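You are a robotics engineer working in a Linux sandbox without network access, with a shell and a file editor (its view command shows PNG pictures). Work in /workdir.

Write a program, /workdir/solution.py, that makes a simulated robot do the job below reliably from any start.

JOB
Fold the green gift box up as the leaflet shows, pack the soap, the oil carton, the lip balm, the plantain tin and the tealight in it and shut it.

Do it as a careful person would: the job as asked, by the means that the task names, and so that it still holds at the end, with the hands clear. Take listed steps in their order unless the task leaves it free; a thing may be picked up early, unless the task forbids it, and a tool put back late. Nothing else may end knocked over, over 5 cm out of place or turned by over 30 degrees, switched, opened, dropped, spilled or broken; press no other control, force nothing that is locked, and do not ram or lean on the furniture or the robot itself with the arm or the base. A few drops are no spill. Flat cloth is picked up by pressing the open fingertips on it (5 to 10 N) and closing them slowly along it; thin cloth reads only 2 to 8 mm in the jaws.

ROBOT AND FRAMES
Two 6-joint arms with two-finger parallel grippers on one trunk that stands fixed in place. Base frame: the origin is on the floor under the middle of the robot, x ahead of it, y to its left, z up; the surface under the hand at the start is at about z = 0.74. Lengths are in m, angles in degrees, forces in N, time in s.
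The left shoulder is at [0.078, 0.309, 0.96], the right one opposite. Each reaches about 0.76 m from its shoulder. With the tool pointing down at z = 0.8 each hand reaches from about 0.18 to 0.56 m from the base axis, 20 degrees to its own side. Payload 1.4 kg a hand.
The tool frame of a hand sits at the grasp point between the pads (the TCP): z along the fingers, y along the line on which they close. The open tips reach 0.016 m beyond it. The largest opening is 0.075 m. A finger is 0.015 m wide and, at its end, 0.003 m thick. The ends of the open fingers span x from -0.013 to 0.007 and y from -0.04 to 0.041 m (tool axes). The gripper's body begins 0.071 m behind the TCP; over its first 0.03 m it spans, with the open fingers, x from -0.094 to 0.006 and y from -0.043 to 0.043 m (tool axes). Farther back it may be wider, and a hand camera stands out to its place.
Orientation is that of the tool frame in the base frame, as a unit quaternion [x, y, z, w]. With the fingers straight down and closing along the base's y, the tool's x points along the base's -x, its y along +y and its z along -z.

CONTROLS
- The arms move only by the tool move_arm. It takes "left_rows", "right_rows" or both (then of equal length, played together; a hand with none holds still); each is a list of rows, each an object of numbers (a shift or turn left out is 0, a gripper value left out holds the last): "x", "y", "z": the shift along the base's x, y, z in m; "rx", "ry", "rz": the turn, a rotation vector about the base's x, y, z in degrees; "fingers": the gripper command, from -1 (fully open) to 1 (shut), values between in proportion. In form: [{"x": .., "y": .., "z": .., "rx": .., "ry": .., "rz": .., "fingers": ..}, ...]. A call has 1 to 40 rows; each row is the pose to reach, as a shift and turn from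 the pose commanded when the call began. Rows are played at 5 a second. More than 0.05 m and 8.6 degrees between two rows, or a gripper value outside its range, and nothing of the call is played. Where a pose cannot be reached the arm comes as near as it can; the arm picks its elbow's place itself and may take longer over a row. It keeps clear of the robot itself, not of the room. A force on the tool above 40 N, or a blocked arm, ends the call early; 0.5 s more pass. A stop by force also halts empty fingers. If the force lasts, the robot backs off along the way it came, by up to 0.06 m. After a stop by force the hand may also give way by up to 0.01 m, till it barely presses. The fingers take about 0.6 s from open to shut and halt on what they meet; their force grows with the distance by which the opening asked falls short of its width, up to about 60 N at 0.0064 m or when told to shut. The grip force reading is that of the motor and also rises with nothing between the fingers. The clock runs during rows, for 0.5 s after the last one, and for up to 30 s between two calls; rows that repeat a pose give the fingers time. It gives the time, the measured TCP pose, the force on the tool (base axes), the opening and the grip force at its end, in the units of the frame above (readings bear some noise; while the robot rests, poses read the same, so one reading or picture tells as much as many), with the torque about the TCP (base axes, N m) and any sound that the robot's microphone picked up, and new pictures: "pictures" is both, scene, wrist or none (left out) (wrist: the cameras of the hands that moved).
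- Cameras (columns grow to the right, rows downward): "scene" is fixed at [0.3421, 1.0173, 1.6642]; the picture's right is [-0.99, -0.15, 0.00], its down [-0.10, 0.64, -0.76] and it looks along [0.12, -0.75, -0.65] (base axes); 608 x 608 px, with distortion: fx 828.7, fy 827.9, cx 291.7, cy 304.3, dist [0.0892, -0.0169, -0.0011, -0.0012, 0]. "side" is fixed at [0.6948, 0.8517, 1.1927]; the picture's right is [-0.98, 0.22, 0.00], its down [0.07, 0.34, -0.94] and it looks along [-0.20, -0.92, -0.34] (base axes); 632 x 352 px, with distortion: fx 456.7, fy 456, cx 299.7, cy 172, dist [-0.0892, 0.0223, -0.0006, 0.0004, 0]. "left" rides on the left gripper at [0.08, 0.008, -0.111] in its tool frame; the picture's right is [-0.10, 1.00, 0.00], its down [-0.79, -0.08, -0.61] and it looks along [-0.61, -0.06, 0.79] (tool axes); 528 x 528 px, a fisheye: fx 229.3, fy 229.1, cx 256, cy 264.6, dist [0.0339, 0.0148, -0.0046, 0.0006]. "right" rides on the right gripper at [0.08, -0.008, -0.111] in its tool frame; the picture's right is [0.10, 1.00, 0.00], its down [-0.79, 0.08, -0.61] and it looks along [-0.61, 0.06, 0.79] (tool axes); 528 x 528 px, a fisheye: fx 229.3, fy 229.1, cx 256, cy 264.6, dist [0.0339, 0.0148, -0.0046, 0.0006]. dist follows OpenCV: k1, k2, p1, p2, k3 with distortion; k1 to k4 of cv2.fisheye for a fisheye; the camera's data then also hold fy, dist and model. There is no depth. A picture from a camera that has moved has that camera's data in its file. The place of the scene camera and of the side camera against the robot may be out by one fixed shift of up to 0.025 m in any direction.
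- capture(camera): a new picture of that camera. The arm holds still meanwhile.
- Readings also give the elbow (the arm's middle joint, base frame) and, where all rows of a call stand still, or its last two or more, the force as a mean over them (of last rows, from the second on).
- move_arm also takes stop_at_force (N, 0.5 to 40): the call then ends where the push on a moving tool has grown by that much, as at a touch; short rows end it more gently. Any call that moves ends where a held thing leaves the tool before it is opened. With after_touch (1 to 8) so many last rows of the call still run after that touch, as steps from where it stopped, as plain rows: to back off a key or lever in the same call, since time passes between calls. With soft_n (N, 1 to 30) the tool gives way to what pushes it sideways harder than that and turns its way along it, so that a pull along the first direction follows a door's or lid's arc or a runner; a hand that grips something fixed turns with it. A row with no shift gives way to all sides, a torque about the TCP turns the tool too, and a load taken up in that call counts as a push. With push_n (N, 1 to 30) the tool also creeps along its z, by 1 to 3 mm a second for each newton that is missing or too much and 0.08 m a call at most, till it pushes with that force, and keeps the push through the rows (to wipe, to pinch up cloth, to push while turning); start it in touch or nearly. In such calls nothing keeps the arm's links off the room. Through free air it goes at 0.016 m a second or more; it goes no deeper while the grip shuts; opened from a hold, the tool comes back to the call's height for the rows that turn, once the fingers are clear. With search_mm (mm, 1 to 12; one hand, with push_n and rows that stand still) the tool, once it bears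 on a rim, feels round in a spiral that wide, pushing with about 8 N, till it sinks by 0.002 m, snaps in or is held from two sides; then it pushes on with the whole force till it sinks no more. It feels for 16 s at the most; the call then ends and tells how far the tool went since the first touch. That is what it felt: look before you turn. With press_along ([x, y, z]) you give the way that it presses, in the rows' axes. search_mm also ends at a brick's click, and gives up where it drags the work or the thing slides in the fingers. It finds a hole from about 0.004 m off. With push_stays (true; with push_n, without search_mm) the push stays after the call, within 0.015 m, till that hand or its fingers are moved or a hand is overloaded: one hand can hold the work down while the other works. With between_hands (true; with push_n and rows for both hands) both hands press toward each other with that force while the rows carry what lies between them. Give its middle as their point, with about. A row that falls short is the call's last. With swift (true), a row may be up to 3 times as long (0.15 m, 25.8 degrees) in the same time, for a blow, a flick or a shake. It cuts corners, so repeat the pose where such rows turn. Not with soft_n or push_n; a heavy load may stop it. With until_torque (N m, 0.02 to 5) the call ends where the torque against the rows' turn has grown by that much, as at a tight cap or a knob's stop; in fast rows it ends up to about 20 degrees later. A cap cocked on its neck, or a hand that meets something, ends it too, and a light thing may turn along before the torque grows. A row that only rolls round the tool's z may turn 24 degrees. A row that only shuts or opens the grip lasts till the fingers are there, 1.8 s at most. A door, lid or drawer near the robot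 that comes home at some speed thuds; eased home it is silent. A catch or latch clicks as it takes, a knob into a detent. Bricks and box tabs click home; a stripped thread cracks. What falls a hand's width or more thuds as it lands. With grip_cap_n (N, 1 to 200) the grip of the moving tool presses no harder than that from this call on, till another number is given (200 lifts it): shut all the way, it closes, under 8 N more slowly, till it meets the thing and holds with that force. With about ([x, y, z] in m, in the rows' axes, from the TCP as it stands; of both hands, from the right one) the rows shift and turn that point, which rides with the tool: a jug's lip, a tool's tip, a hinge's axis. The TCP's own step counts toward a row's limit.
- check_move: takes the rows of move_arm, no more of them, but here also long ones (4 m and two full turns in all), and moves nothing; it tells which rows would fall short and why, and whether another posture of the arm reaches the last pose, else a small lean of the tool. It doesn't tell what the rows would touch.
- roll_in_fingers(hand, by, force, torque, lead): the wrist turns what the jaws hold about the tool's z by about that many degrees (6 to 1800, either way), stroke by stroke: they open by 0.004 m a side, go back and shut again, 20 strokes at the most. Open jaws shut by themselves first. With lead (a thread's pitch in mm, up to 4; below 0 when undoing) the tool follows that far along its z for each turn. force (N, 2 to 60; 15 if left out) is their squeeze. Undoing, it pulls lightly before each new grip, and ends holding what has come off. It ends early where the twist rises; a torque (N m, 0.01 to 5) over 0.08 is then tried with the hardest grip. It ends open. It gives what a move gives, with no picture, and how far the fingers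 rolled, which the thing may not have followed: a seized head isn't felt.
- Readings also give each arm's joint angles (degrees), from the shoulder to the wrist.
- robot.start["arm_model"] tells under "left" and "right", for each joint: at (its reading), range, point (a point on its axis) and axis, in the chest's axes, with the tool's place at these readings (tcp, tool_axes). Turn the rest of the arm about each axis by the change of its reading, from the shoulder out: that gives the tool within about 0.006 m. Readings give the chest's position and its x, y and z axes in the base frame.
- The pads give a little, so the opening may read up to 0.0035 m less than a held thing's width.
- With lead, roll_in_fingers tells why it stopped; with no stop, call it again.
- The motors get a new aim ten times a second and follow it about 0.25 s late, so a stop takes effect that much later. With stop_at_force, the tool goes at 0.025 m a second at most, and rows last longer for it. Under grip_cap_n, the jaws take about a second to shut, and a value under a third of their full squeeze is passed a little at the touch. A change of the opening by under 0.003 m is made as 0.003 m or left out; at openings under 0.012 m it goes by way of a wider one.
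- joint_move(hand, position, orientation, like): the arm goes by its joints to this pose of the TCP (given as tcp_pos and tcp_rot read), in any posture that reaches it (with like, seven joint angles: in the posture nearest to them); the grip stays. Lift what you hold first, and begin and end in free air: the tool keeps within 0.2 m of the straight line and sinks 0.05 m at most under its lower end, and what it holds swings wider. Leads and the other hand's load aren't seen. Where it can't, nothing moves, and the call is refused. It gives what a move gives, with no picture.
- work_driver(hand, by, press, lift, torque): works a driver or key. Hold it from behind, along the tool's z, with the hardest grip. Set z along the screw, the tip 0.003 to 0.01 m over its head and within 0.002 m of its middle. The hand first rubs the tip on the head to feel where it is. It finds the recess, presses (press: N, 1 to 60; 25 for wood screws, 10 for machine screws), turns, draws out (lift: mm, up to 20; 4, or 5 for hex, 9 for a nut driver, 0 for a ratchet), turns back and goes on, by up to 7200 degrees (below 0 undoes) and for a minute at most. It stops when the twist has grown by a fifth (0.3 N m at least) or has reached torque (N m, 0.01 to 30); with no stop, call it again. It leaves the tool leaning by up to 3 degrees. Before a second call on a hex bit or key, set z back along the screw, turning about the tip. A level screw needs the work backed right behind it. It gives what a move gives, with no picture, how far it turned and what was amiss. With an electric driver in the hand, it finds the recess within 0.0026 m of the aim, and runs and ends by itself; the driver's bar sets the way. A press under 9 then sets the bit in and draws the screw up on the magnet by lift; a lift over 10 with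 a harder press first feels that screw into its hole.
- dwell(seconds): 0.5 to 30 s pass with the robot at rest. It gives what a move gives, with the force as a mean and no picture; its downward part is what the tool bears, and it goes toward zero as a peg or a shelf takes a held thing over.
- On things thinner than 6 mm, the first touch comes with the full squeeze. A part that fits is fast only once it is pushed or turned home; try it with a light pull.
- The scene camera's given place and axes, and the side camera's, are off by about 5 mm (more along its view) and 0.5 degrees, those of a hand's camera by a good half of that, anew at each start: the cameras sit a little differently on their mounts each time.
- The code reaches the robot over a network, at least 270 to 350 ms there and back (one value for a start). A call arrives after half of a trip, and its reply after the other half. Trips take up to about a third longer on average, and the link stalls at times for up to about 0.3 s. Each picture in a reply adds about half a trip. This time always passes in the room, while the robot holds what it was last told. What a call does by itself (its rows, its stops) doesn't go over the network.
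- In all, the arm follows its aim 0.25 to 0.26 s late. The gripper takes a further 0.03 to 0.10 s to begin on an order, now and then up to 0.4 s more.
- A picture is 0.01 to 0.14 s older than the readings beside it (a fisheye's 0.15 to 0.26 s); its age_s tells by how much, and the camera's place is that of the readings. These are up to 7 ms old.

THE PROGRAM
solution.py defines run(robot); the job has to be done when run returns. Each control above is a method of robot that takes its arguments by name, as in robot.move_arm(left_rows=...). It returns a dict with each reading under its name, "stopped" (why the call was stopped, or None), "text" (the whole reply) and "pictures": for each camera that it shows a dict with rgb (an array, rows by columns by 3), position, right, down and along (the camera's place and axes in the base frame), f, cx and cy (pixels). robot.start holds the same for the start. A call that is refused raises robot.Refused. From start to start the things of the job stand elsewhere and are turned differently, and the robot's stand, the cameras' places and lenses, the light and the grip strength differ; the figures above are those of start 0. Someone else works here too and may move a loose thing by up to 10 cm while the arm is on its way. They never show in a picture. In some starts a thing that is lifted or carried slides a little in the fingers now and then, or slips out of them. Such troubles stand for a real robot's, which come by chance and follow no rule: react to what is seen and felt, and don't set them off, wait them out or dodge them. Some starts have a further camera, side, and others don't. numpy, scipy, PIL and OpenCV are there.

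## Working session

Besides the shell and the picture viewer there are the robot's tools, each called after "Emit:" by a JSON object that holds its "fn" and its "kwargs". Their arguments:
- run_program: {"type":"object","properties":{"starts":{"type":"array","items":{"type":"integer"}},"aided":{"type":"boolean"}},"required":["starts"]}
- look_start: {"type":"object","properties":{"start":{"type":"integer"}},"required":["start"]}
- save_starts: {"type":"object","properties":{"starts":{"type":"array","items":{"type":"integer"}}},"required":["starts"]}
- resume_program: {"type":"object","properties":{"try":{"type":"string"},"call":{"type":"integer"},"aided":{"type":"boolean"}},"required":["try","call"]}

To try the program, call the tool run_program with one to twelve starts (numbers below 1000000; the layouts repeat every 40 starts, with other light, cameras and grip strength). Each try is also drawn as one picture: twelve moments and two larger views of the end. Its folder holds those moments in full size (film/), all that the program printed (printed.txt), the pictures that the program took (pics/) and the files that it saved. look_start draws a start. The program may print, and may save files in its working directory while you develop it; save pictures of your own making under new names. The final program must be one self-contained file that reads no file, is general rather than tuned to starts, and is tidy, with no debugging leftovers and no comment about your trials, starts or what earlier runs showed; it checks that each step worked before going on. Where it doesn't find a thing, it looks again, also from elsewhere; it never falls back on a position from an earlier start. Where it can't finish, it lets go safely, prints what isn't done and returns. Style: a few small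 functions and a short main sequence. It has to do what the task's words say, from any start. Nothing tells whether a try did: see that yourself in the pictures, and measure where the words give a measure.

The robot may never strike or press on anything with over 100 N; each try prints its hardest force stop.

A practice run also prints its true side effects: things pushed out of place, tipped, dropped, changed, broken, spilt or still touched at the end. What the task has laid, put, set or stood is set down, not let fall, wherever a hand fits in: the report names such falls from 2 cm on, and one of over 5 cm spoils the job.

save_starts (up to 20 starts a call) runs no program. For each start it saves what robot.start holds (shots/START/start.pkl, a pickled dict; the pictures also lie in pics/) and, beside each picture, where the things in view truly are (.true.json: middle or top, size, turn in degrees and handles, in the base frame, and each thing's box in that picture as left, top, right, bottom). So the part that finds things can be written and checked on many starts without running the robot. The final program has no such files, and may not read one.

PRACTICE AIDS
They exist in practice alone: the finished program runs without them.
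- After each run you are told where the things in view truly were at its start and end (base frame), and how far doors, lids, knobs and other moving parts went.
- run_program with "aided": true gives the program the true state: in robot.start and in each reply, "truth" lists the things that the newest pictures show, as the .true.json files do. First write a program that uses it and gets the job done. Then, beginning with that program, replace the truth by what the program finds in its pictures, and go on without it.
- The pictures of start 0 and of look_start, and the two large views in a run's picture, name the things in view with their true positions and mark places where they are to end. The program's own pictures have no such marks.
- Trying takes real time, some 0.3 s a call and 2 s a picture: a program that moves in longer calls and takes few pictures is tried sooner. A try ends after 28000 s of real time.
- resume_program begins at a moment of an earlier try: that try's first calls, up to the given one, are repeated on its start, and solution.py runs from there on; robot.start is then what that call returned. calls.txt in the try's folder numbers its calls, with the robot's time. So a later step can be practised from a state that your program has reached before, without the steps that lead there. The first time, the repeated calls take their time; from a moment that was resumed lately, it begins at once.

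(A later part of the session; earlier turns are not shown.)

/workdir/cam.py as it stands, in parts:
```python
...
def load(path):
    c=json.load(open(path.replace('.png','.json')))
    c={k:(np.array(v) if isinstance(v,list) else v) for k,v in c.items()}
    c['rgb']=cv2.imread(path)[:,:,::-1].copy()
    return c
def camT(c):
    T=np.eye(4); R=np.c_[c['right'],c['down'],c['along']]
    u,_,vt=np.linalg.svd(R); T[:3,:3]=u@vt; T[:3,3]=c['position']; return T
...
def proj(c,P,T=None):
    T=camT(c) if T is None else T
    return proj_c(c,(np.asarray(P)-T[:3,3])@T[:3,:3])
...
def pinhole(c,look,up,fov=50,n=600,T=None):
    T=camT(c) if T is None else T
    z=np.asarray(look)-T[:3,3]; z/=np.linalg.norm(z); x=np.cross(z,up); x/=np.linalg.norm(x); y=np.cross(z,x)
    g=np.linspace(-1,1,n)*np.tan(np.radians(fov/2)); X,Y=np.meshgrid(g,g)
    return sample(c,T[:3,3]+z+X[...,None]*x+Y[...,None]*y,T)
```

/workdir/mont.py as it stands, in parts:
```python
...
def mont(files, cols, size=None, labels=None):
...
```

```bash
cd /workdir; cat > kin.py <<'E'
import numpy as np
from scipy.spatial.transform import Rotation as Rot
SH={'left':np.array([0.06,0.3,0.96]),'right':np.array([0.06,-0.3,0.96])}
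D=np.diag([-1.,1,-1])
LO=np.array([-148,-88,2,-88,2,-118.]); HI=np.array([173,118,175,88,178,118.])
def Rx(a): a=np.radians(a); c,s=np.cos(a),np.sin(a); return np.array([[1,0,0],[0,c,-s],[0,s,c]])
def Ry(a): a=np.radians(a); c,s=np.cos(a),np.sin(a); return np.array([[c,0,s],[0,1,0],[-s,0,c]])
def Rz(a): a=np.radians(a); c,s=np.cos(a),np.sin(a); return np.array([[c,-s,0],[s,c,0],[0,0,1]])
def pose(p,R=np.eye(3)):
    T=np.eye(4); T[:3,:3]=R; T[:3,3]=p; return T
def frames(h,q):
    g=1 if h=='right' else -1
    R1=Rz(g*q[0]); p2=SH[h]+R1@[0.02,0,0]
    R2=R1@Ry(q[1]); p3=p2+R2@[0,0,0.264]
    R3=R2@Ry(q[2]-90); p4=p3+R3@[0.245,0,0.06]
    R4=R3@Ry(q[3]-90); w=p4+R4@[0,0,-0.074]
    R5=R4@Rx(-g*(q[4]-90)); R6=R5@Rz(-g*q[5])@D
    return [pose(SH[h],R1),pose(p2,R2),pose(p3,R3),pose(p4,R4),pose(w,R5),pose(w+R6@[0.044,0,0.1663],R6)]
def fk(h,q): return frames(h,q)[-1]
def ik(h,T):
    """joint angles and the margin (deg) to the nearest limit; negative if unreachable"""
    g=1 if h=='right' else -1
    R=T[:3,:3]; w=T[:3,3]-R@[0.044,0,0.1663]-SH[h]
    a=np.degrees(np.arctan2(w[1],w[0])); M=Rz(-a)@R@D
    b=np.degrees(np.arcsin(np.clip(-M[1,2],-1,1))); p=np.degrees(np.arctan2(M[0,2],M[2,2])); c=np.degrees(np.arctan2(M[1,0],M[1,1]))
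    r=np.hypot(w[0],w[1])-0.02+0.074*np.sin(np.radians(p)); z=w[2]+0.074*np.cos(np.radians(p))
    L1,L2=0.264,np.hypot(0.245,0.06); d=np.hypot(r,z)
    ce=(d*d-L1*L1-L2*L2)/(2*L1*L2); e=np.arccos(np.clip(ce,-1,1))
    q2=np.degrees(np.arctan2(r,z)-np.arctan2(L2*np.sin(e),L1+L2*np.cos(e))); q3=np.degrees(e+np.arctan2(0.06,0.245))
    q=np.array([g*a,q2,q3,p+180-q2-q3,90-g*b,-g*c])
    m=min((q-LO).min(),(HI-q).min(),(L1+L2-d)*1000)
    return q,m
def q6(q7): return np.delete(np.array(q7,float),2)
if __name__=='__main__':
    import pickle
    np.set_printoptions(precision=4,suppress=True)
    for h,q,p,r in [('left',[-0.8,43.4,0,95.6,45.2,11.2,-4.5],[0.4177,0.1422,0.9],[0.002,0.773,-0.635,0.001]),('right',[41.8,51.9,0,66.2,19.4,120.2,29.3],[0.5491,0.0507,0.8661],[-0.004,0.905,0.006,0.426])]:
        print(fk(h,q6(q))[:3,3],p,ik(h,pose(p,Rot.from_quat(r).as_matrix())),q)
E
python3 kin.py
cat > lib.py <<'E'
import numpy as np, pickle, time
from scipy.spatial.transform import Rotation as Rot
from kin import *
np.set_printoptions(precision=4,suppress=True,linewidth=200)
HANDS=('left','right')
def rv(R): return Rot.from_matrix(R).as_rotvec(degrees=True)
def rm(v): return Rot.from_rotvec(v,degrees=True).as_matrix()
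def read(r,h): return pose(r[h+'_tcp_pos'],Rot.from_quat(r[h+'_tcp_rot']).as_matrix())
def lerp(A,B,s): return pose(A[:3,3]+s*(B[:3,3]-A[:3,3]),rm(s*rv(B[:3,:3]@A[:3,:3].T))@A[:3,:3])
def dist(A,B): return np.linalg.norm(A[:3,3]-B[:3,3]),np.linalg.norm(rv(A[:3,:3]@B[:3,:3].T))
class Bot:
    def __init__(s,robot):
        s.robot=robot; s.r=robot.start; s.cmd={h:read(s.r,h) for h in HANDS}; s.log=[]; s.n=0; s.parts={}
    def dense(s,h,ways,step,turn):
        out=[]; A=s.cmd[h]
        for B in ways:
            d,a=dist(A,B); n=int(max(d/step,a/turn))+1
            out+=[lerp(A,B,k/n) for k in range(1,n+1)]; A=B
        return out
    def play(s,paths,f=None,pic='none',**kw):
        n=max(len(p) for p in paths.values()); f=f or {}
        for k in range(0,n,40):
            args={}
            for h,p in paths.items():
                p=(p+[p[-1]]*n)[k:min(n,k+40)]; C=s.cmd[h]
                args[h+'_rows']=[dict(zip(['x','y','z','rx','ry','rz'],map(float,np.r_[T[:3,3]-C[:3,3],rv(T[:3,:3]@C[:3,:3].T)]))) for T in p]
                if h in f:
                    for r in args[h+'_rows']: r['fingers']=float(f[h])
                s.cmd[h]=p[-1]
            s.note(s.robot.move_arm(**args,pictures=pic if k+40>=n else 'none',**kw))
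            if s.r['stopped']:
                print('STOP',s.n,s.r['stopped'])
                for h in paths: s.cmd[h]=read(s.r,h)
                break
        return s.r
    def note(s,r):
        s.r=r; s.n+=1
        for t in r.get('truth',[]): s.parts[t['name'].replace('green gift box','').strip() or 'box']=t
        s.log.append(dict(r,n=s.n,cmd={h:c.copy() for h,c in s.cmd.items()},pictures={k:{a:b for a,b in v.items() if a!='rgb'} for k,v in r['pictures'].items()}))
    def go(s,h,*ways,f=None,pic='none',step=0.035,turn=7,hold=1,**kw):
        p=s.dense(h,ways,step,turn)
        return s.play({h:p+[p[-1]]*hold},None if f is None else {h:f},pic,**kw)
    def cap(s,c):
        r=s.robot.capture(camera=c); s.note(r); return r['pictures'][c]
    def save(s): pickle.dump(s.log,open('log.pkl','wb'))
E
cat > solution.py <<'E'
import sys; sys.path.insert(0,'/workdir')
from lib import *
def run(robot):
    b=Bot(robot)
    b.go('left',pose([0.35,0.3,0.95],D))
    # calibration views, right
    for p,R in [([0.42,-0.05,0.90],D),([0.40,-0.05,0.80],D),([0.45,-0.02,0.78],Ry(-25)@D),([0.42,-0.1,0.8],Rz(80)@D),([0.42,-0.1,0.80],Rx(40)@Rz(80)@D),([0.42,-0.05,0.80],Rz(-50)@D),([0.42,-0.05,0.80],Rx(40)@D),([0.36,-0.08,0.80],Ry(15)@D),([0.42,-0.05,0.90],D)]:
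        print(ik('right',pose(p,R))); b.go('right',pose(p,R),f=1,pic='wrist',hold=2)
    b.go('right',pose([0.3,-0.25,0.92],D))
    for p,R in [([0.42,0.02,0.90],D),([0.40,0.02,0.80],D),([0.45,0.0,0.78],Ry(-25)@D),([0.42,0.08,0.8],Rz(-80)@D),([0.42,0.08,0.80],Rx(-40)@Rz(-80)@D),([0.42,0.02,0.80],Rz(50)@D),([0.42,0.02,0.80],Rx(-40)@D),([0.36,0.08,0.80],Ry(15)@D),([0.42,0.02,0.90],D)]:
        print(ik('left',pose(p,R))); b.go('left',pose(p,R),f=1,pic='wrist',hold=2)
    b.go('left',pose([0.46,0.08,0.84],Rx(-75)@D),f=1)
    for a,f in [(0,1),(-45,1),(-60,-1),(0,-1),(45,-1),(90,-1),(90,1),(135,1)]:
        R=Rz(a)@D; T=pose(np.array([0.33,0.02,0.82])+R@[0.044,0,0],R); print(ik('right',T))
        b.go('right',T,f=f,hold=4); b.cap('left')
    b.save(); print('.'*1500)
E
```

```text
[0.4179 0.1425 0.9001] [0.4177, 0.1422, 0.9] (array([-0.7492, 43.3535, 95.6856, 45.0322, 11.2243, -4.389 ]), np.float64(9.224328341515076)) [-0.8, 43.4, 0, 95.6, 45.2, 11.2, -4.5]
[0.5493 0.0503 0.866 ] [0.5491, 0.0507, 0.8661] (array([ 41.8512,  51.9204,  66.1344,  19.4626, 120.2326,  29.3566]), np.float64(52.957771527931854)) [41.8, 51.9, 0, 66.2, 19.4, 120.2, 29.3]
```

Emit:
{"fn": "run_program", "kwargs": {"starts": [3], "aided": true}}

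```text
start 3: the program ran to its end; ended at 89 s after 37 calls; force stops 0; side effects: none; picture: runs/004_start3/film.png
truly, at the start (base frame, m): green gift box middle [0.477, 0.001, 0.741], turned 172.0 degrees; soap middle [0.408, 0.374, 0.75], turned 77.0 degrees; green gift box inside top [0.477, -0.001, 0.743], turned 172.0 degrees; oil carton middle [0.396, -0.38, 0.751], turned -65.0 degrees; lip balm middle [0.394, -0.317, 0.751], turned -94.0 degrees; plantain tin middle [0.339, 0.295, 0.749], turned -113.0 degrees; tealight middle [0.486, 0.3, 0.748], turned -102.0 degrees; green gift box right back ear middle [0.34, -0.071, 0.741], turned to 0.0 degrees (shut 90.0, open 0.0); green gift box right lid wing middle [0.337, -0.161, 0.741], turned to 0.0 degrees (shut 90.0, open 0.0); green gift box right side middle [0.353, 0.019, 0.741], turned to 0.0 degrees (shut 90.0, open 0.0); green gift box back wall middle [0.464, -0.089, 0.741], turned to -0.0 degrees (shut 90.0, open 0.0); green gift box right front ear middle [0.366, 0.11, 0.741], turned to -0.0 degrees (shut 90.0, open 0.0); green gift box lid middle [0.452, -0.175, 0.741], turned to -0.0 degrees (shut 90.0, open 0.0); green gift box lid flap middle [0.44, -0.255, 0.741], turned to 0.0 degrees (shut 90.0, open 0.0); green gift box front wall middle [0.491, 0.091, 0.741], turned to -0.0 degrees (shut 90.0, open 0.0); green gift box wall top middle [0.495, 0.119, 0.741], turned to -0.0 degrees (shut 90.0, open 0.0)
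truly, at the end (base frame, m): green gift box middle [0.478, 0.001, 0.741], turned 172.0 degrees; soap middle [0.408, 0.374, 0.75], turned 77.0 degrees; green gift box inside top [0.477, -0.001, 0.743], turned 172.0 degrees; oil carton middle [0.396, -0.38, 0.751], turned -65.0 degrees; lip balm middle [0.394, -0.317, 0.751], turned -94.0 degrees; plantain tin middle [0.339, 0.295, 0.749], turned -113.0 degrees; tealight middle [0.486, 0.3, 0.748], turned -102.0 degrees; green gift box right side middle [0.353, 0.019, 0.742], turned to 0.0 degrees (shut 90.0, open 0.0); green gift box right back ear middle [0.34, -0.071, 0.742], turned to 0.0 degrees (shut 90.0, open 0.0); green gift box front wall middle [0.491, 0.091, 0.742], turned to 0.0 degrees (shut 90.0, open 0.0); green gift box wall top middle [0.495, 0.119, 0.742], turned to -0.0 degrees (shut 90.0, open 0.0); green gift box inner wall middle [0.499, 0.146, 0.742], turned to -0.0 degrees (shut 90.0, open 0.0); green gift box back wall middle [0.464, -0.09, 0.741], turned to 0.0 degrees (shut 90.0, open 0.0); green gift box right front ear middle [0.366, 0.11, 0.742], turned to 0.0 degrees (shut 90.0, open 0.0); green gift box right lid wing middle [0.338, -0.161, 0.741], turned to 0.0 degrees (shut 90.0, open 0.0); green gift box left front ear middle [0.616, 0.074, 0.741], turned to -0.0 degrees (shut 90.0, open 0.0)
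truly, parts that move: green gift box right back ear turns from 90 (shut) to 0 (open) degrees: 0 at the start, 0 to 0 on the way, 0 at the end; green gift box right lid wing turns from 90 (shut) to 0 (open) degrees: 0 at the start, 0 to 0 on the way, 0 at the end; green gift box right side turns from 90 (shut) to 0 (open) degrees: 0 at the start, 0 to 0 on the way, 0 at the end; green gift box back wall turns from 90 (shut) to 0 (open) degrees: -0 at the start, -0 to -0 on the way, 0 at the end; green gift box right front ear turns from 90 (shut) to 0 (open) degrees: -0 at the start, -0 to -0 on the way, 0 at the end; green gift box lid turns from 90 (shut) to 0 (open) degrees: -0 at the start, -0 to -0 on the way, -0 at the end; green gift box lid flap turns from 90 (shut) to 0 (open) degrees: 0 at the start, 0 to 0 on the way, -0 at the end; green gift box front wall turns from 90 (shut) to 0 (open) degrees: -0 at the start, -0 to -0 on the way, 0 at the end
64(51.78368772837381))
(array([29.7102, 52.3611, 74.7315, 66.0084, 82.6301, 28.8627]), np.float64(21.991575723817547))
(array([34.7246, 57.2871, 37.8949, 84.818 , 90.    , 34.7246]), np.float64(3.181992884561012))
(array([49.844 , 39.6428, 88.2161, 52.1411, 90.    , 49.844 ]), np.float64(35.85891775435782))
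(array([49.844 , 39.6428, 88.2161, 52.1411, 90.    , 94.844 ]), np.float64(23.155999624919332))
(array([ 49.844 ,  39.6428,  88.2161,  52.1411,  90.    , 109.844 ]), np.float64(8.155999624919318))
(array([49.844 , 39.6428, 88.2161, 52.1411, 90.    , 49.844 ]), np.float64(35.85891775435782))
(array([49.844 , 39.6428, 88.2161, 52.1411, 90.    ,  4.844 ]), np.float64(35.85891775435782))
(array([ 49.844 ,  39.6428,  88.2161,  52.1411,  90.    , -40.156 ]), np.float64(35.85891775435782))
(array([ 49.844 ,  39.6428,  88.2161,  52.1411,  90.    , -40.156 ]), np.float64(35.85891775435782))
(array([ 49.844 ,  39.6428,  88.2161,  52.1411,  90.    , -85.156 ]), np.float64(32.84400037508068))
............................................................................................................................................................................................................................................................................................................................................................................................................................................................................................................................................................................................................................................................................................................................................................................................................................................................................................................................................................................................................................................................................................................................................................................................................................................................................................................................................................................................................................................................................................................................................................
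```

```bash
cd /workdir; ls runs/004_start3/pics | grep png | tr '\n' ' '; python3 - <<'E'
from cam import *; from mont import *; from lib import *
d='runs/004_start3/'
L=pickle.load(open(d+'log.pkl','rb'))
out=[]
for r in L[-16:]:
    if 'left' in r['pictures']:
        c=load(d+f"pics/{r['n']:03d}_left.png")
        im=pinhole(c,[0.33,0.02,0.88],[0,0,1],70,400)[:,:,::-1]
        out.append((255*(im/255.)**0.6).astype(np.uint8))
cv2.imwrite('v/a.png',mont(out,4))
E
```

```text
000_left.png 000_right.png 000_scene.png 000_side.png 002_right.png 003_right.png 005_right.png 006_right.png 008_right.png 009_right.png 011_right.png 012_right.png 014_right.png 016_left.png 018_left.png 019_left.png 020_left.png 022_left.png 023_left.png 025_left.png 026_left.png 028_left.png 032_left.png 035_left.png 037_left.png 040_left.png 042_left.png 045_left.png 047_left.png 050_left.png Traceback (most recent call last):
  File "<stdin>", line 7, in <module>
  File "/workdir/cam.py", line 3, in load
    c=json.load(open(path.replace('.png','.json')))
                ~~~~^^^^^^^^^^^^^^^^^^^^^^^^^^^^^^
FileNotFoundError: [Errno 2] No such file or directory: 'runs/004_start3/pics/027_left.json'
```

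View /workdir/v/a.png

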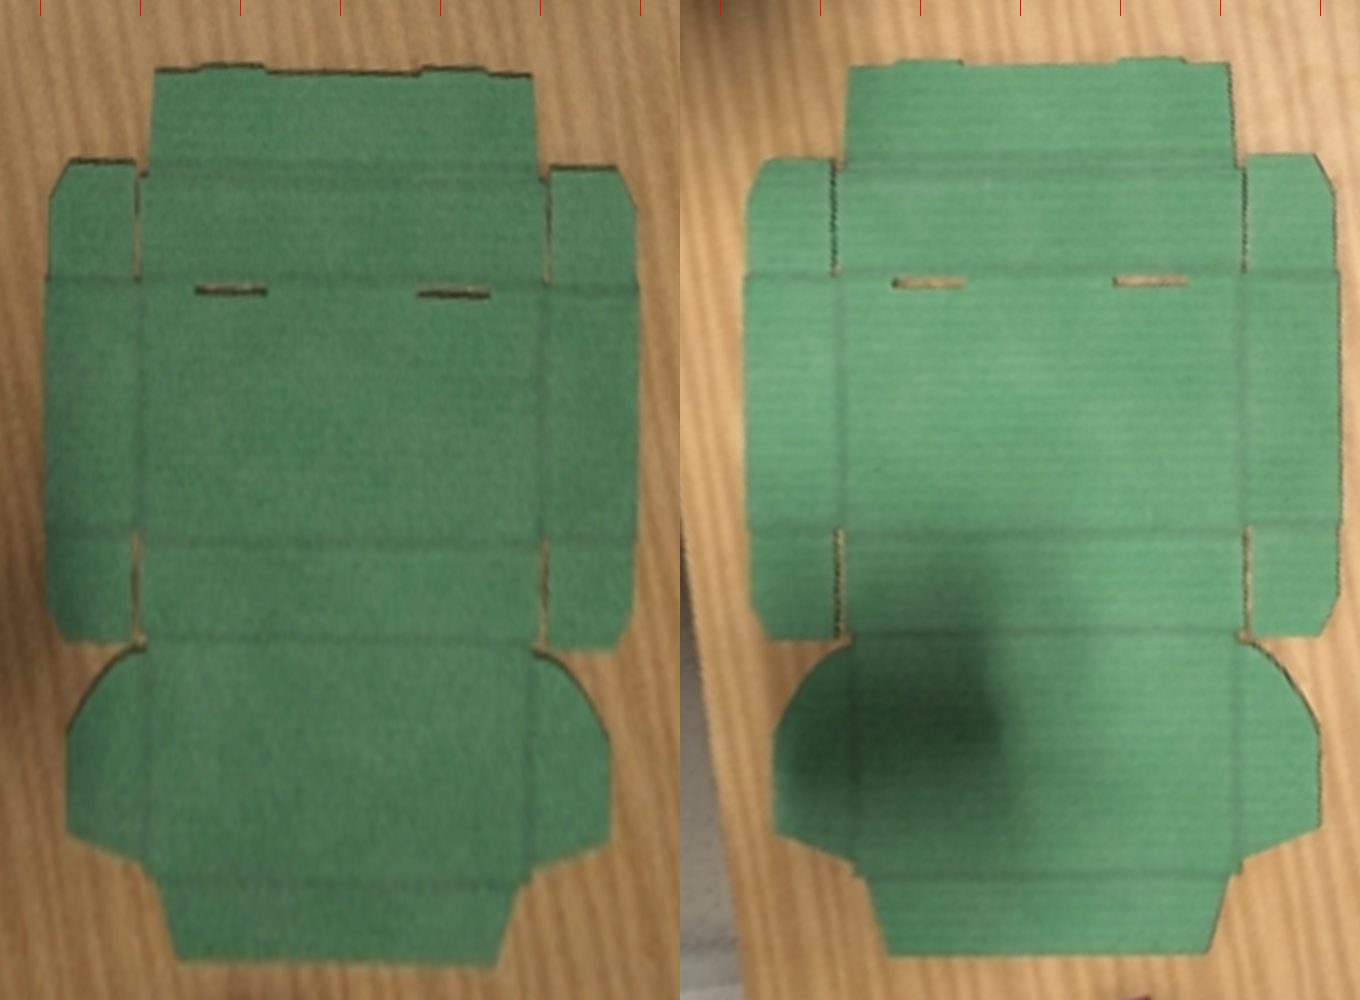

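```bash
cd /workdir; df -h . | tail -1; cat >> cam.py <<'E'
import glob, os
def loadrun(d):
    L=pickle.load(open(d+'/log.pkl','rb'))
    for name in ['left','right','scene','side']:
        fs=[f for f in sorted(glob.glob(d+f'/pics/*_{name}.png')) if not os.path.basename(f).startswith('000')]
        rs=[r for r in L if name in r['pictures']]
        for r,f in zip(rs[::-1],fs[::-1]): r['pictures'][name]['rgb']=cv2.imread(f)[:,:,::-1].copy(); r['pictures'][name]['file']=f
    return L
E
python3 - <<'E'
from cam import *; from mont import *; from lib import *
L=loadrun('runs/004_start3')
out=[]
for r in L[-16:]:
    if 'left' in r['pictures']:
        c=r['pictures']['left']
        im=pinhole(c,[0.33,0.02,0.88],[0,0,1],70,400)[:,:,::-1]
        out.append((255*(im/255.)**0.6).astype(np.uint8))
cv2.imwrite('v/a.png',mont(out,4))
E
```

```text
/dev/vda        252G  1.6G   80G   2% /
```

View /workdir/v/a.png

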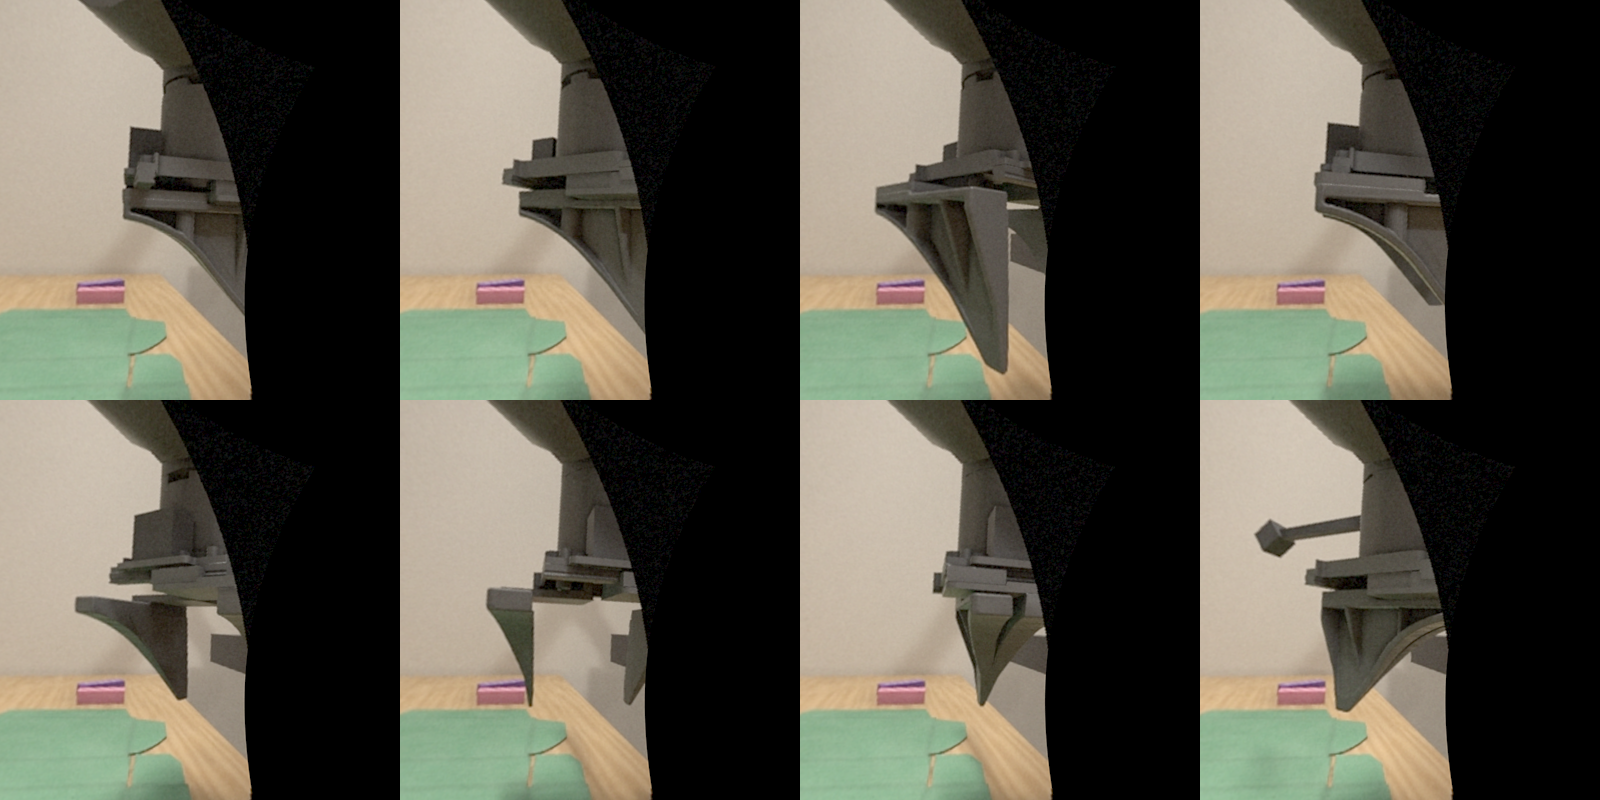

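```bash
cd /workdir; cat > fit0.py <<'E'
from cam import *; from mont import *; from lib import *
from scipy.optimize import least_squares
from scipy.ndimage import map_coordinates
half=np.array([(0,169.7),(37,169.7),(38,172.5),(71,172.5),(72,169.7),(95,169.7),(98,122),None,(103,123),(138,123),(147,103),(147.5,64),(149,64),(149,-64),(147.5,-64),(147,-97),(139,-116.5),(103.5,-116.5),None,(97,-120),(110,-127),(120,-137),(130,-152),(137,-167),(137,-213),(97,-229),None,(91,-238),(81,-276),(0,-276)],dtype=object)
segs=[]
for a,b in zip(half[:-1],half[1:]):
    if a is None or b is None: continue
    segs.append((np.array(a)/1e3,np.array(b)/1e3))
P=[];N=[];ID=[]
for k,(a,b) in enumerate(segs):
    l=np.linalg.norm(b-a)
    if l<0.005: continue
    n=np.array([-(b-a)[1],(b-a)[0]])/l; m=max(2,int(l/0.004))
    for s in (np.arange(m)+.5)/m:
        for g in (1,-1): P.append((a+s*(b-a))*[g,1]); N.append(n*[g,1]); ID.append((k,s))
P=np.array(P);N=np.array(N);ID=np.array(ID)
def green(rgb):
    f=cv2.GaussianBlur(rgb.astype(np.float32),(0,0),0.7); return (f[...,1]-f[...,0])/(f[...,1]+f[...,0]+20), f.max(-1)
def fitcam(c,B,T,th=0.003,show=None):
    g,v=green(c['rgb']); Nw=np.c_[N,0*N[:,0]]@B[:3,:3].T
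    for R in (25,15,8,4,3):
        top=np.c_[P,np.full(len(P),th)]@B[:3,:3].T+B[:3,3]
        vis=((T[:3,3]-top)*Nw).sum(1)>0
        X=top-vis[:,None]*B[:3,2]*th
        uv=proj(c,X,T); tn=proj(c,X+np.cross(B[:3,2],Nw)*1e-4,T)-uv; n=np.c_[tn[:,1],-tn[:,0]]; n/=np.linalg.norm(n,axis=1)[:,None]
        n*=np.sign(((proj(c,X+Nw*1e-4,T)-uv)*n).sum(1))[:,None]
        s=np.arange(-R,R+.1,.5); Q=uv[:,None]+s[None,:,None]*n[:,None]
        G=map_coordinates(g,[Q[...,1],Q[...,0]],order=1); V=map_coordinates(v,[Q[...,1],Q[...,0]],order=1)
        cr=(G[:,:-1]>0.02)&(G[:,1:]<=0.02); k=np.argmin(np.where(cr,abs(s[:-1]),99),1); i=np.arange(len(k))
        ok=cr[i,k]&(G[i,np.minimum(k+5,len(s)-1)]<-0.05)&(G[i,np.maximum(k-4,0)]>0.08)&(V[i,np.minimum(k+5,len(s)-1)]>70)
        off=s[k]+.5*(G[i,k]-0.02)/(G[i,k]-G[i,k+1]+1e-9); E=uv+off[:,None]*n
        mk=lambda x: pose(T[:3,3]+x[:3],rm(np.degrees(x[3:]))@T[:3,:3])
        res=lambda x:((proj(c,X[ok],mk(x))-E[ok])*n[ok]).sum(1)
        o=least_squares(res,np.zeros(6),loss='soft_l1',f_scale=max(.5,R/8)); T=mk(o.x)
    scale=((proj(c,X+Nw*1e-3,T)-proj(c,X,T))*n).sum(1)
    return T,o.fun,ok,scale
if __name__=='__main__':
    L=loadrun('runs/004_start3'); acc=[]
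    pv=np.array([0.44,-0.255]); a=np.degrees(np.arctan2(0.499-0.44,0.146+0.255)); print(a)
    B=pose([0.4774,0.001,0.74],Rz(-a))
    for r in L[:20]:
        for h,c in r['pictures'].items():
            T0=camT(c); T,e,ok,sc=fitcam(c,B,T0); Tr=read(r,h); Tt=T@np.linalg.inv(T0)@Tr
            acc.append(np.c_[ID[ok],-e/sc[ok]])
            print(h[0],q6(r[h+'_joint angles']),ok.sum(),'rms %.2f'%e.std(),'dp',((Tt-Tr)[:3,3]*1e3).round(1),'dR',rv(Tt[:3,:3]@Tr[:3,:3].T).round(1),'| cmd-read q',(ik(h,r['cmd'][h])[0]-q6(r[h+'_joint angles'])).round(1))
    acc=np.vstack(acc)
    for k in np.unique(acc[:,0]):
        m=acc[acc[:,0]==k]; print(segs[int(k)][0]*1e3,segs[int(k)][1]*1e3,[np.median(m[(m[:,1]>=x)&(m[:,1]<=x+.34),2]).round(1) for x in (0,.33,.66)])
E
python3 fit0.py 2>&1 | sed 's/np.float64//g'
```

```text
8.369999540603386
r [32.1 48.8 52.4 78.1 90.1 32.3] 305 rms 0.32 dp [1.1 0.  1.2] dR [-1.   0.3 -2.9] | cmd-read q [-0.4  1.5 -1.6  0.8 -0.1 -0.6]
r [32.5 49.2 73.8 56.1 90.1 32.4] 287 rms 0.41 dp [ 1.4 -4.2  2.9] dR [-1.3  0.6 -3.2] | cmd-read q [ 0.6  0.8  0.7 -0.6 -0.1  0.7]
r [ 37.6  47.7  86.5  27.4 104.2  34.6] 195 rms 0.33 dp [ 0.2 -3.7  0.8] dR [-0.   0.7 -2.7] | cmd-read q [ 0.3 -1.5  0.5 -0.8  0.8  0.6]
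r [ 33.9  46.8  82.2  51.7  90.4 -46. ] 201 rms 0.41 dp [-1.1 -1.4  2.1] dR [-1.1 -0.1 -3.3] | cmd-read q [-0.4 -0.6 -0.6  0.5 -0.4 -0.5]
r [ 19.4  35.4 106.2  24.5  53.7 -55.4] 214 rms 0.23 dp [-3.8 -5.3  0.2] dR [-1.4  2.6 -2.6] | cmd-read q [-0.4 -1.3  0.5 -0.6 -1.1 -0.4]
r [28.6 45.7 81.1 52.5 89.6 78.2] 233 rms 0.28 dp [ 3.8 -2.9  2.5] dR [-0.7  0.3 -2.9] | cmd-read q [ 0.5  1.2 -0.9  0.4  0.4  0.9]
r [19.9 43.2 96.  24.8 53.8 25.4] 193 rms 0.46 dp [ 0.4 -2.   2.4] dR [-1.1  2.5 -2.4] | cmd-read q [-0.4  1.4 -0.5 -0.5 -1.1 -0.6]
r [29.4 51.2 75.4 65.5 82.  28. ] 261 rms 0.40 dp [ 4.8 -0.8  2.3] dR [-1.2 -0.  -3. ] | cmd-read q [ 0.3  1.2 -0.7  0.5  0.6  0.9]
r [31.5 50.7 52.6 78.  89.3 31.2] 301 rms 0.34 dp [ 3.8 -0.9  1. ] dR [-0.8  0.1 -3.1] | cmd-read q [ 0.2 -0.4 -1.8  0.9  0.7  0.5]
l [34.7 56.5 38.8 81.4 89.5 34.2] 302 rms 0.29 dp [ -3.8  18.  -11.3] dR [ 1.8  5.  -0.6] | cmd-read q [ 0.   0.8 -0.9  3.4  0.5  0.5]
l [35.6 55.9 65.3 60.  89.5 35.6] 278 rms 0.36 dp [ 1.7 16.3 -2.2] dR [ 1.   3.9 -0.4] | cmd-read q [ 0.5 -1.7  1.3 -0.8  0.5  0.5]
l [ 39.5  50.7  80.5  31.  104.9  36.8] 204 rms 0.37 dp [  0.4  19.7 -10.9] dR [ 2.1  4.3 -0.9] | cmd-read q [ 0.3 -1.9  1.5 -1.5  0.8  0.3]
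l [ 36.1  49.1  77.9  54.1  90.5 -43.3] 197 rms 0.21 dp [ 4.7 12.8 -4.3] dR [ 0.7  3.7 -0.1] | cmd-read q [-0.5 -0.4 -0.9  0.2 -0.5 -1.1]
l [ 22.   36.4 104.7  23.2  54.7 -51.8] 259 rms 0.35 dp [ 1.8 11.9 -8.2] dR [ 0.2  3.5 -0.7] | cmd-read q [-0.3 -1.4  0.7 -0.8 -1.4 -0.7]
l [31.9 49.1 75.  55.  89.5 81.5] 187 rms 0.44 dp [ 1.8 11.2 -3.2] dR [ 0.8  3.5 -0.6] | cmd-read q [ 0.5  1.3 -1.2  0.8  0.5  0.9]
l [23.5 45.4 92.9 23.5 54.4 29.9] 270 rms 0.46 dp [ 1.3 10.4 -4.1] dR [ 0.3  3.  -0.6] | cmd-read q [-0.3  0.7 -0.  -0.8 -0.6 -0.7]
l [29.3 51.1 75.8 65.4 82.1 28.1] 262 rms 0.33 dp [ 4.9 11.   2.1] dR [-0.5  3.3  0.1] | cmd-read q [ 0.4  1.3 -1.1  0.6  0.5  0.8]
l [34.2 56.2 38.9 81.4 89.4 34. ] 305 rms 0.29 dp [-1.7 16.7 -8.4] dR [ 1.3  4.4 -0.5] | cmd-read q [ 0.5  1.1 -1.   3.4  0.6  0.7]
[  0.  169.7] [ 37.  169.7] [(-0.2), (-0.2), (-0.2)]
[ 38.  172.5] [ 71.  172.5] [(-0.2), (0.1), (-0.1)]
[ 72.  169.7] [ 95.  169.7] [(-0.0), (-0.3), (-0.3)]
[ 95.  169.7] [ 98. 122.] [(-0.4), (-0.3), (-0.5)]
[103. 123.] [138. 123.] [(0.2), (0.4), (0.2)]
[138. 123.] [147. 103.] [(-0.2), (0.2), (0.4)]
[147. 103.] [147.5  64. ] [(0.2), (0.0), (-0.1)]
[149.  64.] [149. -64.] [(0.2), (0.1), (0.1)]
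[147.5 -64. ] [147. -97.] [(-0.2), (0.0), (0.2)]
[147. -97.] [ 139.  -116.5] [(0.2), (-0.3), (-0.7)]
[ 139.  -116.5] [ 103.5 -116.5] [(0.5), (0.6), (0.6)]
[  97. -120.] [ 110. -127.] [(0.1), (1.3), (1.0)]
[ 110. -127.] [ 120. -137.] [(1.0), (0.9), (0.7)]
[ 120. -137.] [ 130. -152.] [(0.5), (0.5), (0.3)]
[ 130. -152.] [ 137. -167.] [(0.1), (0.3), (0.1)]
[ 137. -167.] [ 137. -213.] [(-0.2), (-0.1), (-0.3)]
[ 137. -213.] [  97. -229.] [(-0.0), (0.1), (-0.0)]
[  91. -238.] [  81. -276.] [(-0.5), (-0.6), (-1.1)]
[  81. -276.] [   0. -276.] [(-0.0), (0.1), (0.1)]
```

```bash
cd /workdir; python3 - <<'E'
from fit0 import *
L=loadrun('runs/004_start3')
B=pose([0.4774,0.001,0.74],Rz(-8.37))
for r in L[:20]:
    for h,c in r['pictures'].items():
        T0=camT(c); T,e,ok,sc=fitcam(c,B,T0); Tr=read(r,h); Tt=T@np.linalg.inv(T0)@Tr
        q=q6(r[h+'_joint angles'])
        print(h[0],q,'delta',(ik(h,Tt)[0]-ik(h,Tr)[0]).round(1),'cmd-read',(ik(h,r['cmd'][h])[0]-q).round(1))
print(np.linalg.inv(Tr)@T0)
out=[]
for k,h in [(1,'right'),(11,'left')]:
    r=L[k]; c=r['pictures'][h]; Tr=read(r,h)
    for c in [c,load(f'runs/004_start3/pics/000_{h}.png')]:
        if 'file' not in c: Tr=read(pickle.load(open('shots/3/start.pkl','rb')),h); w=0.0375
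        else: w=0
        im=cv2.resize(c['rgb'][200:330,170:350,::-1],None,fx=4,fy=4,interpolation=cv2.INTER_CUBIC); im=(255*(im/255.)**0.6).astype(np.uint8)
        for p in [(x,g*(w+y),z) for g in (1,-1) for x,y,z in [(0,0,0),(0,0,0.016),(0.006,0,0.016),(0.006,0.003,0.016),(0.006,0,-0.03),(0.006,0.02,-0.06)]]:
            uv=proj(c,Tr[:3,:3]@p+Tr[:3,3]); cv2.circle(im,(int((uv[0]-170+.5)*4),int((uv[1]-200+.5)*4)),2,(0,0,255),-1)
        out.append(im)
cv2.imwrite('v/a.png',mont(out,2))
E
```

```text
r [32.1 48.8 52.4 78.1 90.1 32.3] delta [-0.   1.  -2.1  1.8  0.7  2.9] cmd-read [-0.4  1.5 -1.6  0.8 -0.1 -0.6]
r [32.5 49.2 73.8 56.1 90.1 32.4] delta [-0.5  0.5 -1.4  2.2  0.7  2.6] cmd-read [ 0.6  0.8  0.7 -0.6 -0.1  0.7]
r [ 37.6  47.7  86.5  27.4 104.2  34.6] delta [-0.4  0.2 -0.8  1.8  0.3  2.4] cmd-read [ 0.3 -1.5  0.5 -0.8  0.8  0.6]
r [ 33.9  46.8  82.2  51.7  90.4 -46. ] delta [ 0.   0.4 -1.   1.2  0.9  3.3] cmd-read [-0.4 -0.6 -0.6  0.5 -0.4 -0.5]
r [ 19.4  35.4 106.2  24.5  53.7 -55.4] delta [-0.3 -0.  -0.4  1.8  1.   2.7] cmd-read [-0.4 -1.3  0.5 -0.6 -1.1 -0.4]
r [28.6 45.7 81.1 52.5 89.6 78.2] delta [-0.4  0.3 -1.2  1.5  0.5  2.5] cmd-read [ 0.5  1.2 -0.9  0.4  0.4  0.9]
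r [19.9 43.2 96.  24.8 53.8 25.4] delta [-0.3  0.2 -1.1  2.3  0.7  2.5] cmd-read [-0.4  1.4 -0.5 -0.5 -1.1 -0.6]
r [29.4 51.2 75.4 65.5 82.  28. ] delta [-0.5  0.5 -1.6  1.2  0.5  2.7] cmd-read [ 0.3  1.2 -0.7  0.5  0.6  0.9]
r [31.5 50.7 52.6 78.  89.3 31.2] delta [-0.4  1.3 -2.5  1.7  0.5  2.7] cmd-read [ 0.2 -0.4 -1.8  0.9  0.7  0.5]
l [34.7 56.5 38.8 81.4 89.5 34.2] delta [-1.9  3.6 -3.3  5.  -1.3 -2.5] cmd-read [ 0.   0.8 -0.9  3.4  0.5  0.5]
l [35.6 55.9 65.3 60.  89.5 35.6] delta [-2.2  2.7 -3.8  4.9 -1.3 -2.7] cmd-read [ 0.5 -1.7  1.3 -0.8  0.5  0.5]
l [ 39.5  50.7  80.5  31.  104.9  36.8] delta [-2.3  2.3 -2.4  4.  -1.9 -2.9] cmd-read [ 0.3 -1.9  1.5 -1.5  0.8  0.3]
l [ 36.1  49.1  77.9  54.1  90.5 -43.3] delta [-2.2  3.1 -4.2  4.6 -1.4 -2.4] cmd-read [-0.5 -0.4 -0.9  0.2 -0.5 -1.1]
l [ 22.   36.4 104.7  23.2  54.7 -51.8] delta [-2.1  3.4 -4.   5.8 -1.7 -3.1] cmd-read [-0.3 -1.4  0.7 -0.8 -1.4 -0.7]
l [31.9 49.1 75.  55.  89.5 81.5] delta [-1.7  3.  -4.3  4.9 -1.1 -2.3] cmd-read [ 0.5  1.3 -1.2  0.8  0.5  0.9]
l [23.5 45.4 92.9 23.5 54.4 29.9] delta [-1.6  2.4 -3.4  5.3 -1.4 -2.3] cmd-read [-0.3  0.7 -0.  -0.8 -0.6 -0.7]
l [29.3 51.1 75.8 65.4 82.1 28.1] delta [-2.2  2.6 -3.9  4.4 -1.4 -2.5] cmd-read [ 0.4  1.3 -1.1  0.6  0.5  0.8]
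l [34.2 56.2 38.9 81.4 89.4 34. ] delta [-1.9  3.5 -4.   5.  -1.4 -2.4] cmd-read [ 0.5  1.1 -1.   3.4  0.6  0.7]
[[-0.099  -0.7878 -0.6079  0.0799]
 [ 0.9951 -0.0793 -0.0593  0.0086]
 [-0.0015 -0.6108  0.7918 -0.1121]
 [ 0.      0.      0.      1.    ]]
```

View /workdir/v/a.png

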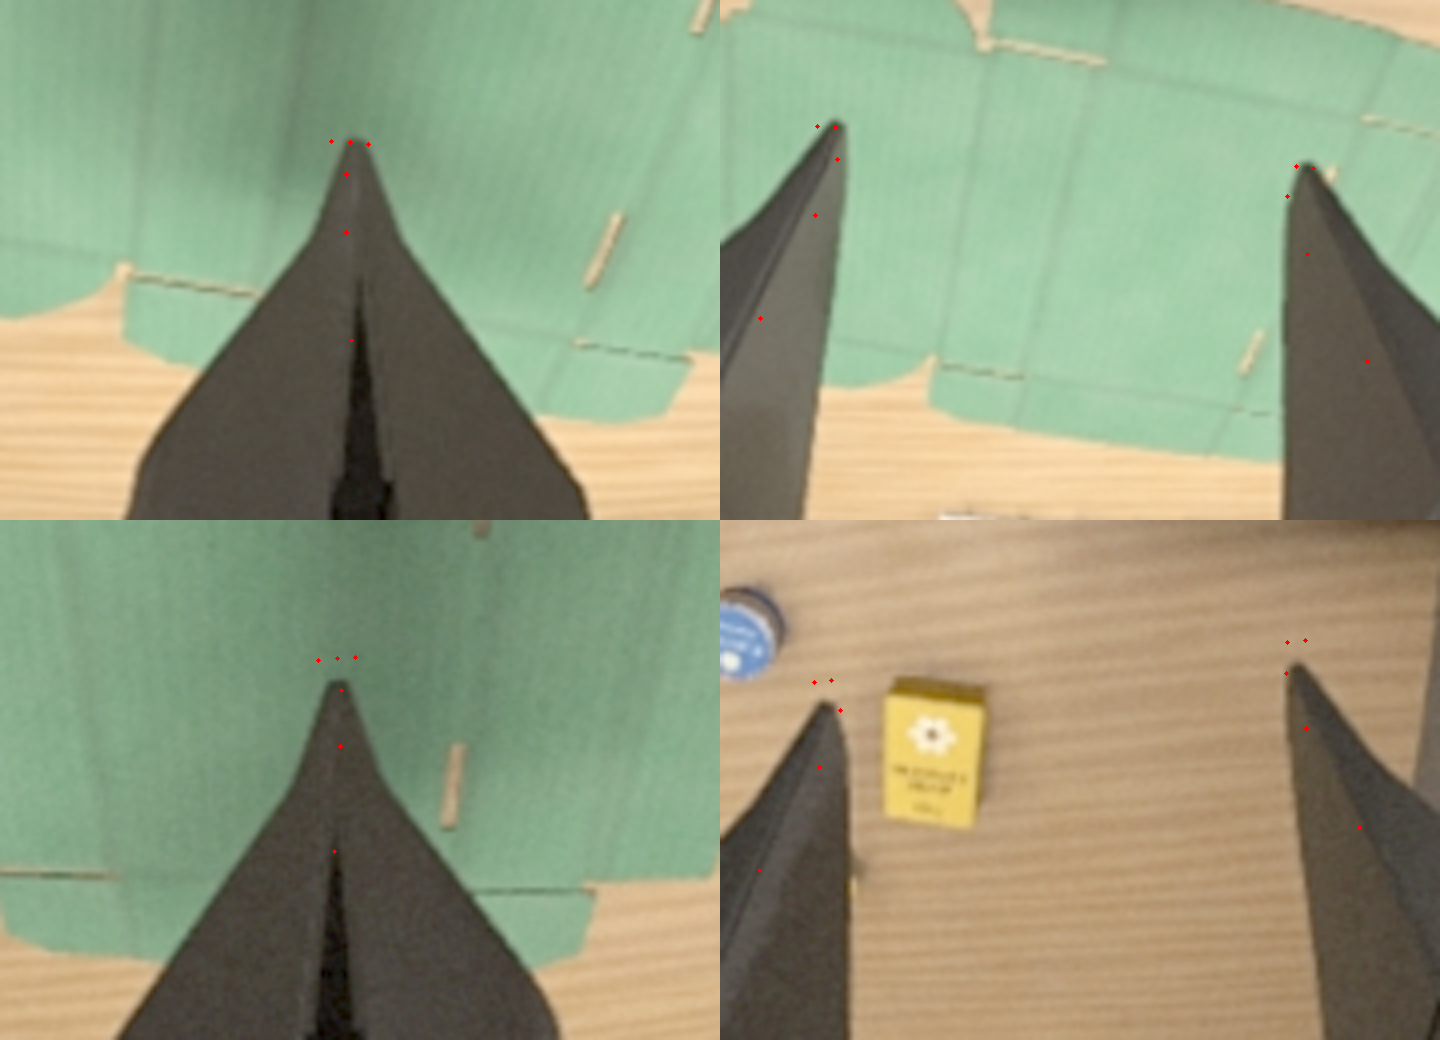

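```bash
cd /workdir; python3 - <<'E'
import json,numpy as np
from scipy.optimize import least_squares
obs=[];keys=[];x0=[]
for s in range(40):
    t={x['name']:x for c in ['scene','right','left','side'] for x in json.load(open(f'shots/{s}/pics/000_{c}.true.json'))['things']}
    b=t['green gift box']; x0+=[*b['centre'][:2],np.radians((b['yaw']%360)-180)]
    for n,x in t.items():
        if not n.startswith('green'): continue
        for k in ('centre','pivot','handles','top'):
            if k in x:
                p=np.ravel(x[k]); key=(n[15:],k)
                if key not in keys: keys.append(key)
                obs.append((s,keys.index(key),p[0],p[1],p[2]))
obs=np.array(obs); S=obs[:,0].astype(int); K=obs[:,1].astype(int); x0=np.array(x0).reshape(-1,3)
def res(x):
    B=x[:120].reshape(-1,3); P=x[120:].reshape(-1,2)[K]; c,s=np.cos(B[S,2]),np.sin(B[S,2])
    return np.r_[B[S,0]+c*P[:,0]-s*P[:,1]-obs[:,2],B[S,1]+s*P[:,0]+c*P[:,1]-obs[:,3],(B[:,2]-x0[:,2])*0.05,x[120:122]*10]
o=least_squares(res,np.r_[x0.ravel(),np.zeros(2*len(keys))]); print(o.fun.std())
for k,p in sorted(zip(keys,o.x[120:].reshape(-1,2).tolist())): print(k,np.round(np.array(p)*1e3,1),(K==keys.index(k)).sum(),obs[K==keys.index(k),4].mean().round(4))
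t={x['name']:x for x in json.load(open(f'shots/0/pics/000_scene.true.json'))['things']}
print({tuple(x['foot_top_z']) for s in range(40) for x in json.load(open(f'shots/{s}/pics/000_right.true.json'))['things'] if x['name']=='green gift box'})
print({x['name'] for s in range(40) for c in ['scene','right','left','side'] for x in json.load(open(f'shots/{s}/pics/000_{c}.true.json'))['things'] if not x['name'].startswith('green')})
E
```

```text
0.0002717227359001805
('', 'centre') [ 0. -0.] 40 0.741
('back wall', 'centre') [ -0.1 -91.4] 36 0.741
('back wall', 'pivot') [  0.  -66.6] 36 0.741
('front wall', 'centre') [-0.  91.2] 21 0.741
('front wall', 'pivot') [-0.1 66.5] 21 0.741
('inner wall', 'centre') [  0.2 146.6] 23 0.741
('inner wall', 'handles') [  0.  162.6] 23 0.741
('inner wall', 'pivot') [1.000e-01 1.224e+02] 23 0.741
('inside', 'top') [ 0.  -1.9] 40 0.743
('left back ear', 'centre') [126.1 -90.7] 8 0.741
('left back ear', 'handles') [ 116.3 -111.7] 8 0.741
('left back ear', 'pivot') [126.8 -63.2] 8 0.741
('left front ear', 'centre') [126.2  92.1] 4 0.741
('left front ear', 'handles') [115.9 114.9] 4 0.741
('left front ear', 'pivot') [126.7  62.9] 4 0.741
('left lid wing', 'centre') [ 115.2 -180.3] 9 0.741
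('left lid wing', 'handles') [ 129.9 -191.9] 9 0.741
('left lid wing', 'pivot') [  96.9 -177.4] 9 0.741
('left side', 'centre') [ 1.261e+02 -1.000e-01] 3 0.741
('left side', 'pivot') [101.5  -0.3] 3 0.741
('lid', 'centre') [   0.  -177.4] 35 0.741
('lid', 'pivot') [  -0.  -115.7] 35 0.741
('lid flap', 'centre') [ 1.000e-01 -2.589e+02] 26 0.741
('lid flap', 'handles') [ 1.000e-01 -2.716e+02] 26 0.741
('lid flap', 'pivot') [   0.  -238.6] 26 0.741
('right back ear', 'centre') [-125.9  -90.7] 39 0.741
('right back ear', 'handles') [-121.7 -111.8] 39 0.741
('right back ear', 'pivot') [-126.8  -63.3] 39 0.741
('right front ear', 'centre') [-126.    92.3] 31 0.741
('right front ear', 'handles') [-121.7  115.2] 31 0.741
('right front ear', 'pivot') [-126.7   63.1] 31 0.741
('right lid wing', 'centre') [-115.3 -180.2] 38 0.741
('right lid wing', 'handles') [-130.  -191.8] 38 0.741
('right lid wing', 'pivot') [ -97.  -177.4] 38 0.741
('right side', 'centre') [-126.2   -0. ] 35 0.741
('right side', 'pivot') [-1.015e+02 -1.000e-01] 35 0.741
('wall top', 'centre') [  0. 119.] 23 0.741
('wall top', 'pivot') [1.000e-01 1.155e+02] 23 0.741
{(0.74, 0.743)}
{'lavender oil bottle', 'plantain tin', 'oil carton', 'eucalyptus oil bottle', 'desk fan', 'lip balm', 'soap', 'tealight', 'lid'}
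```

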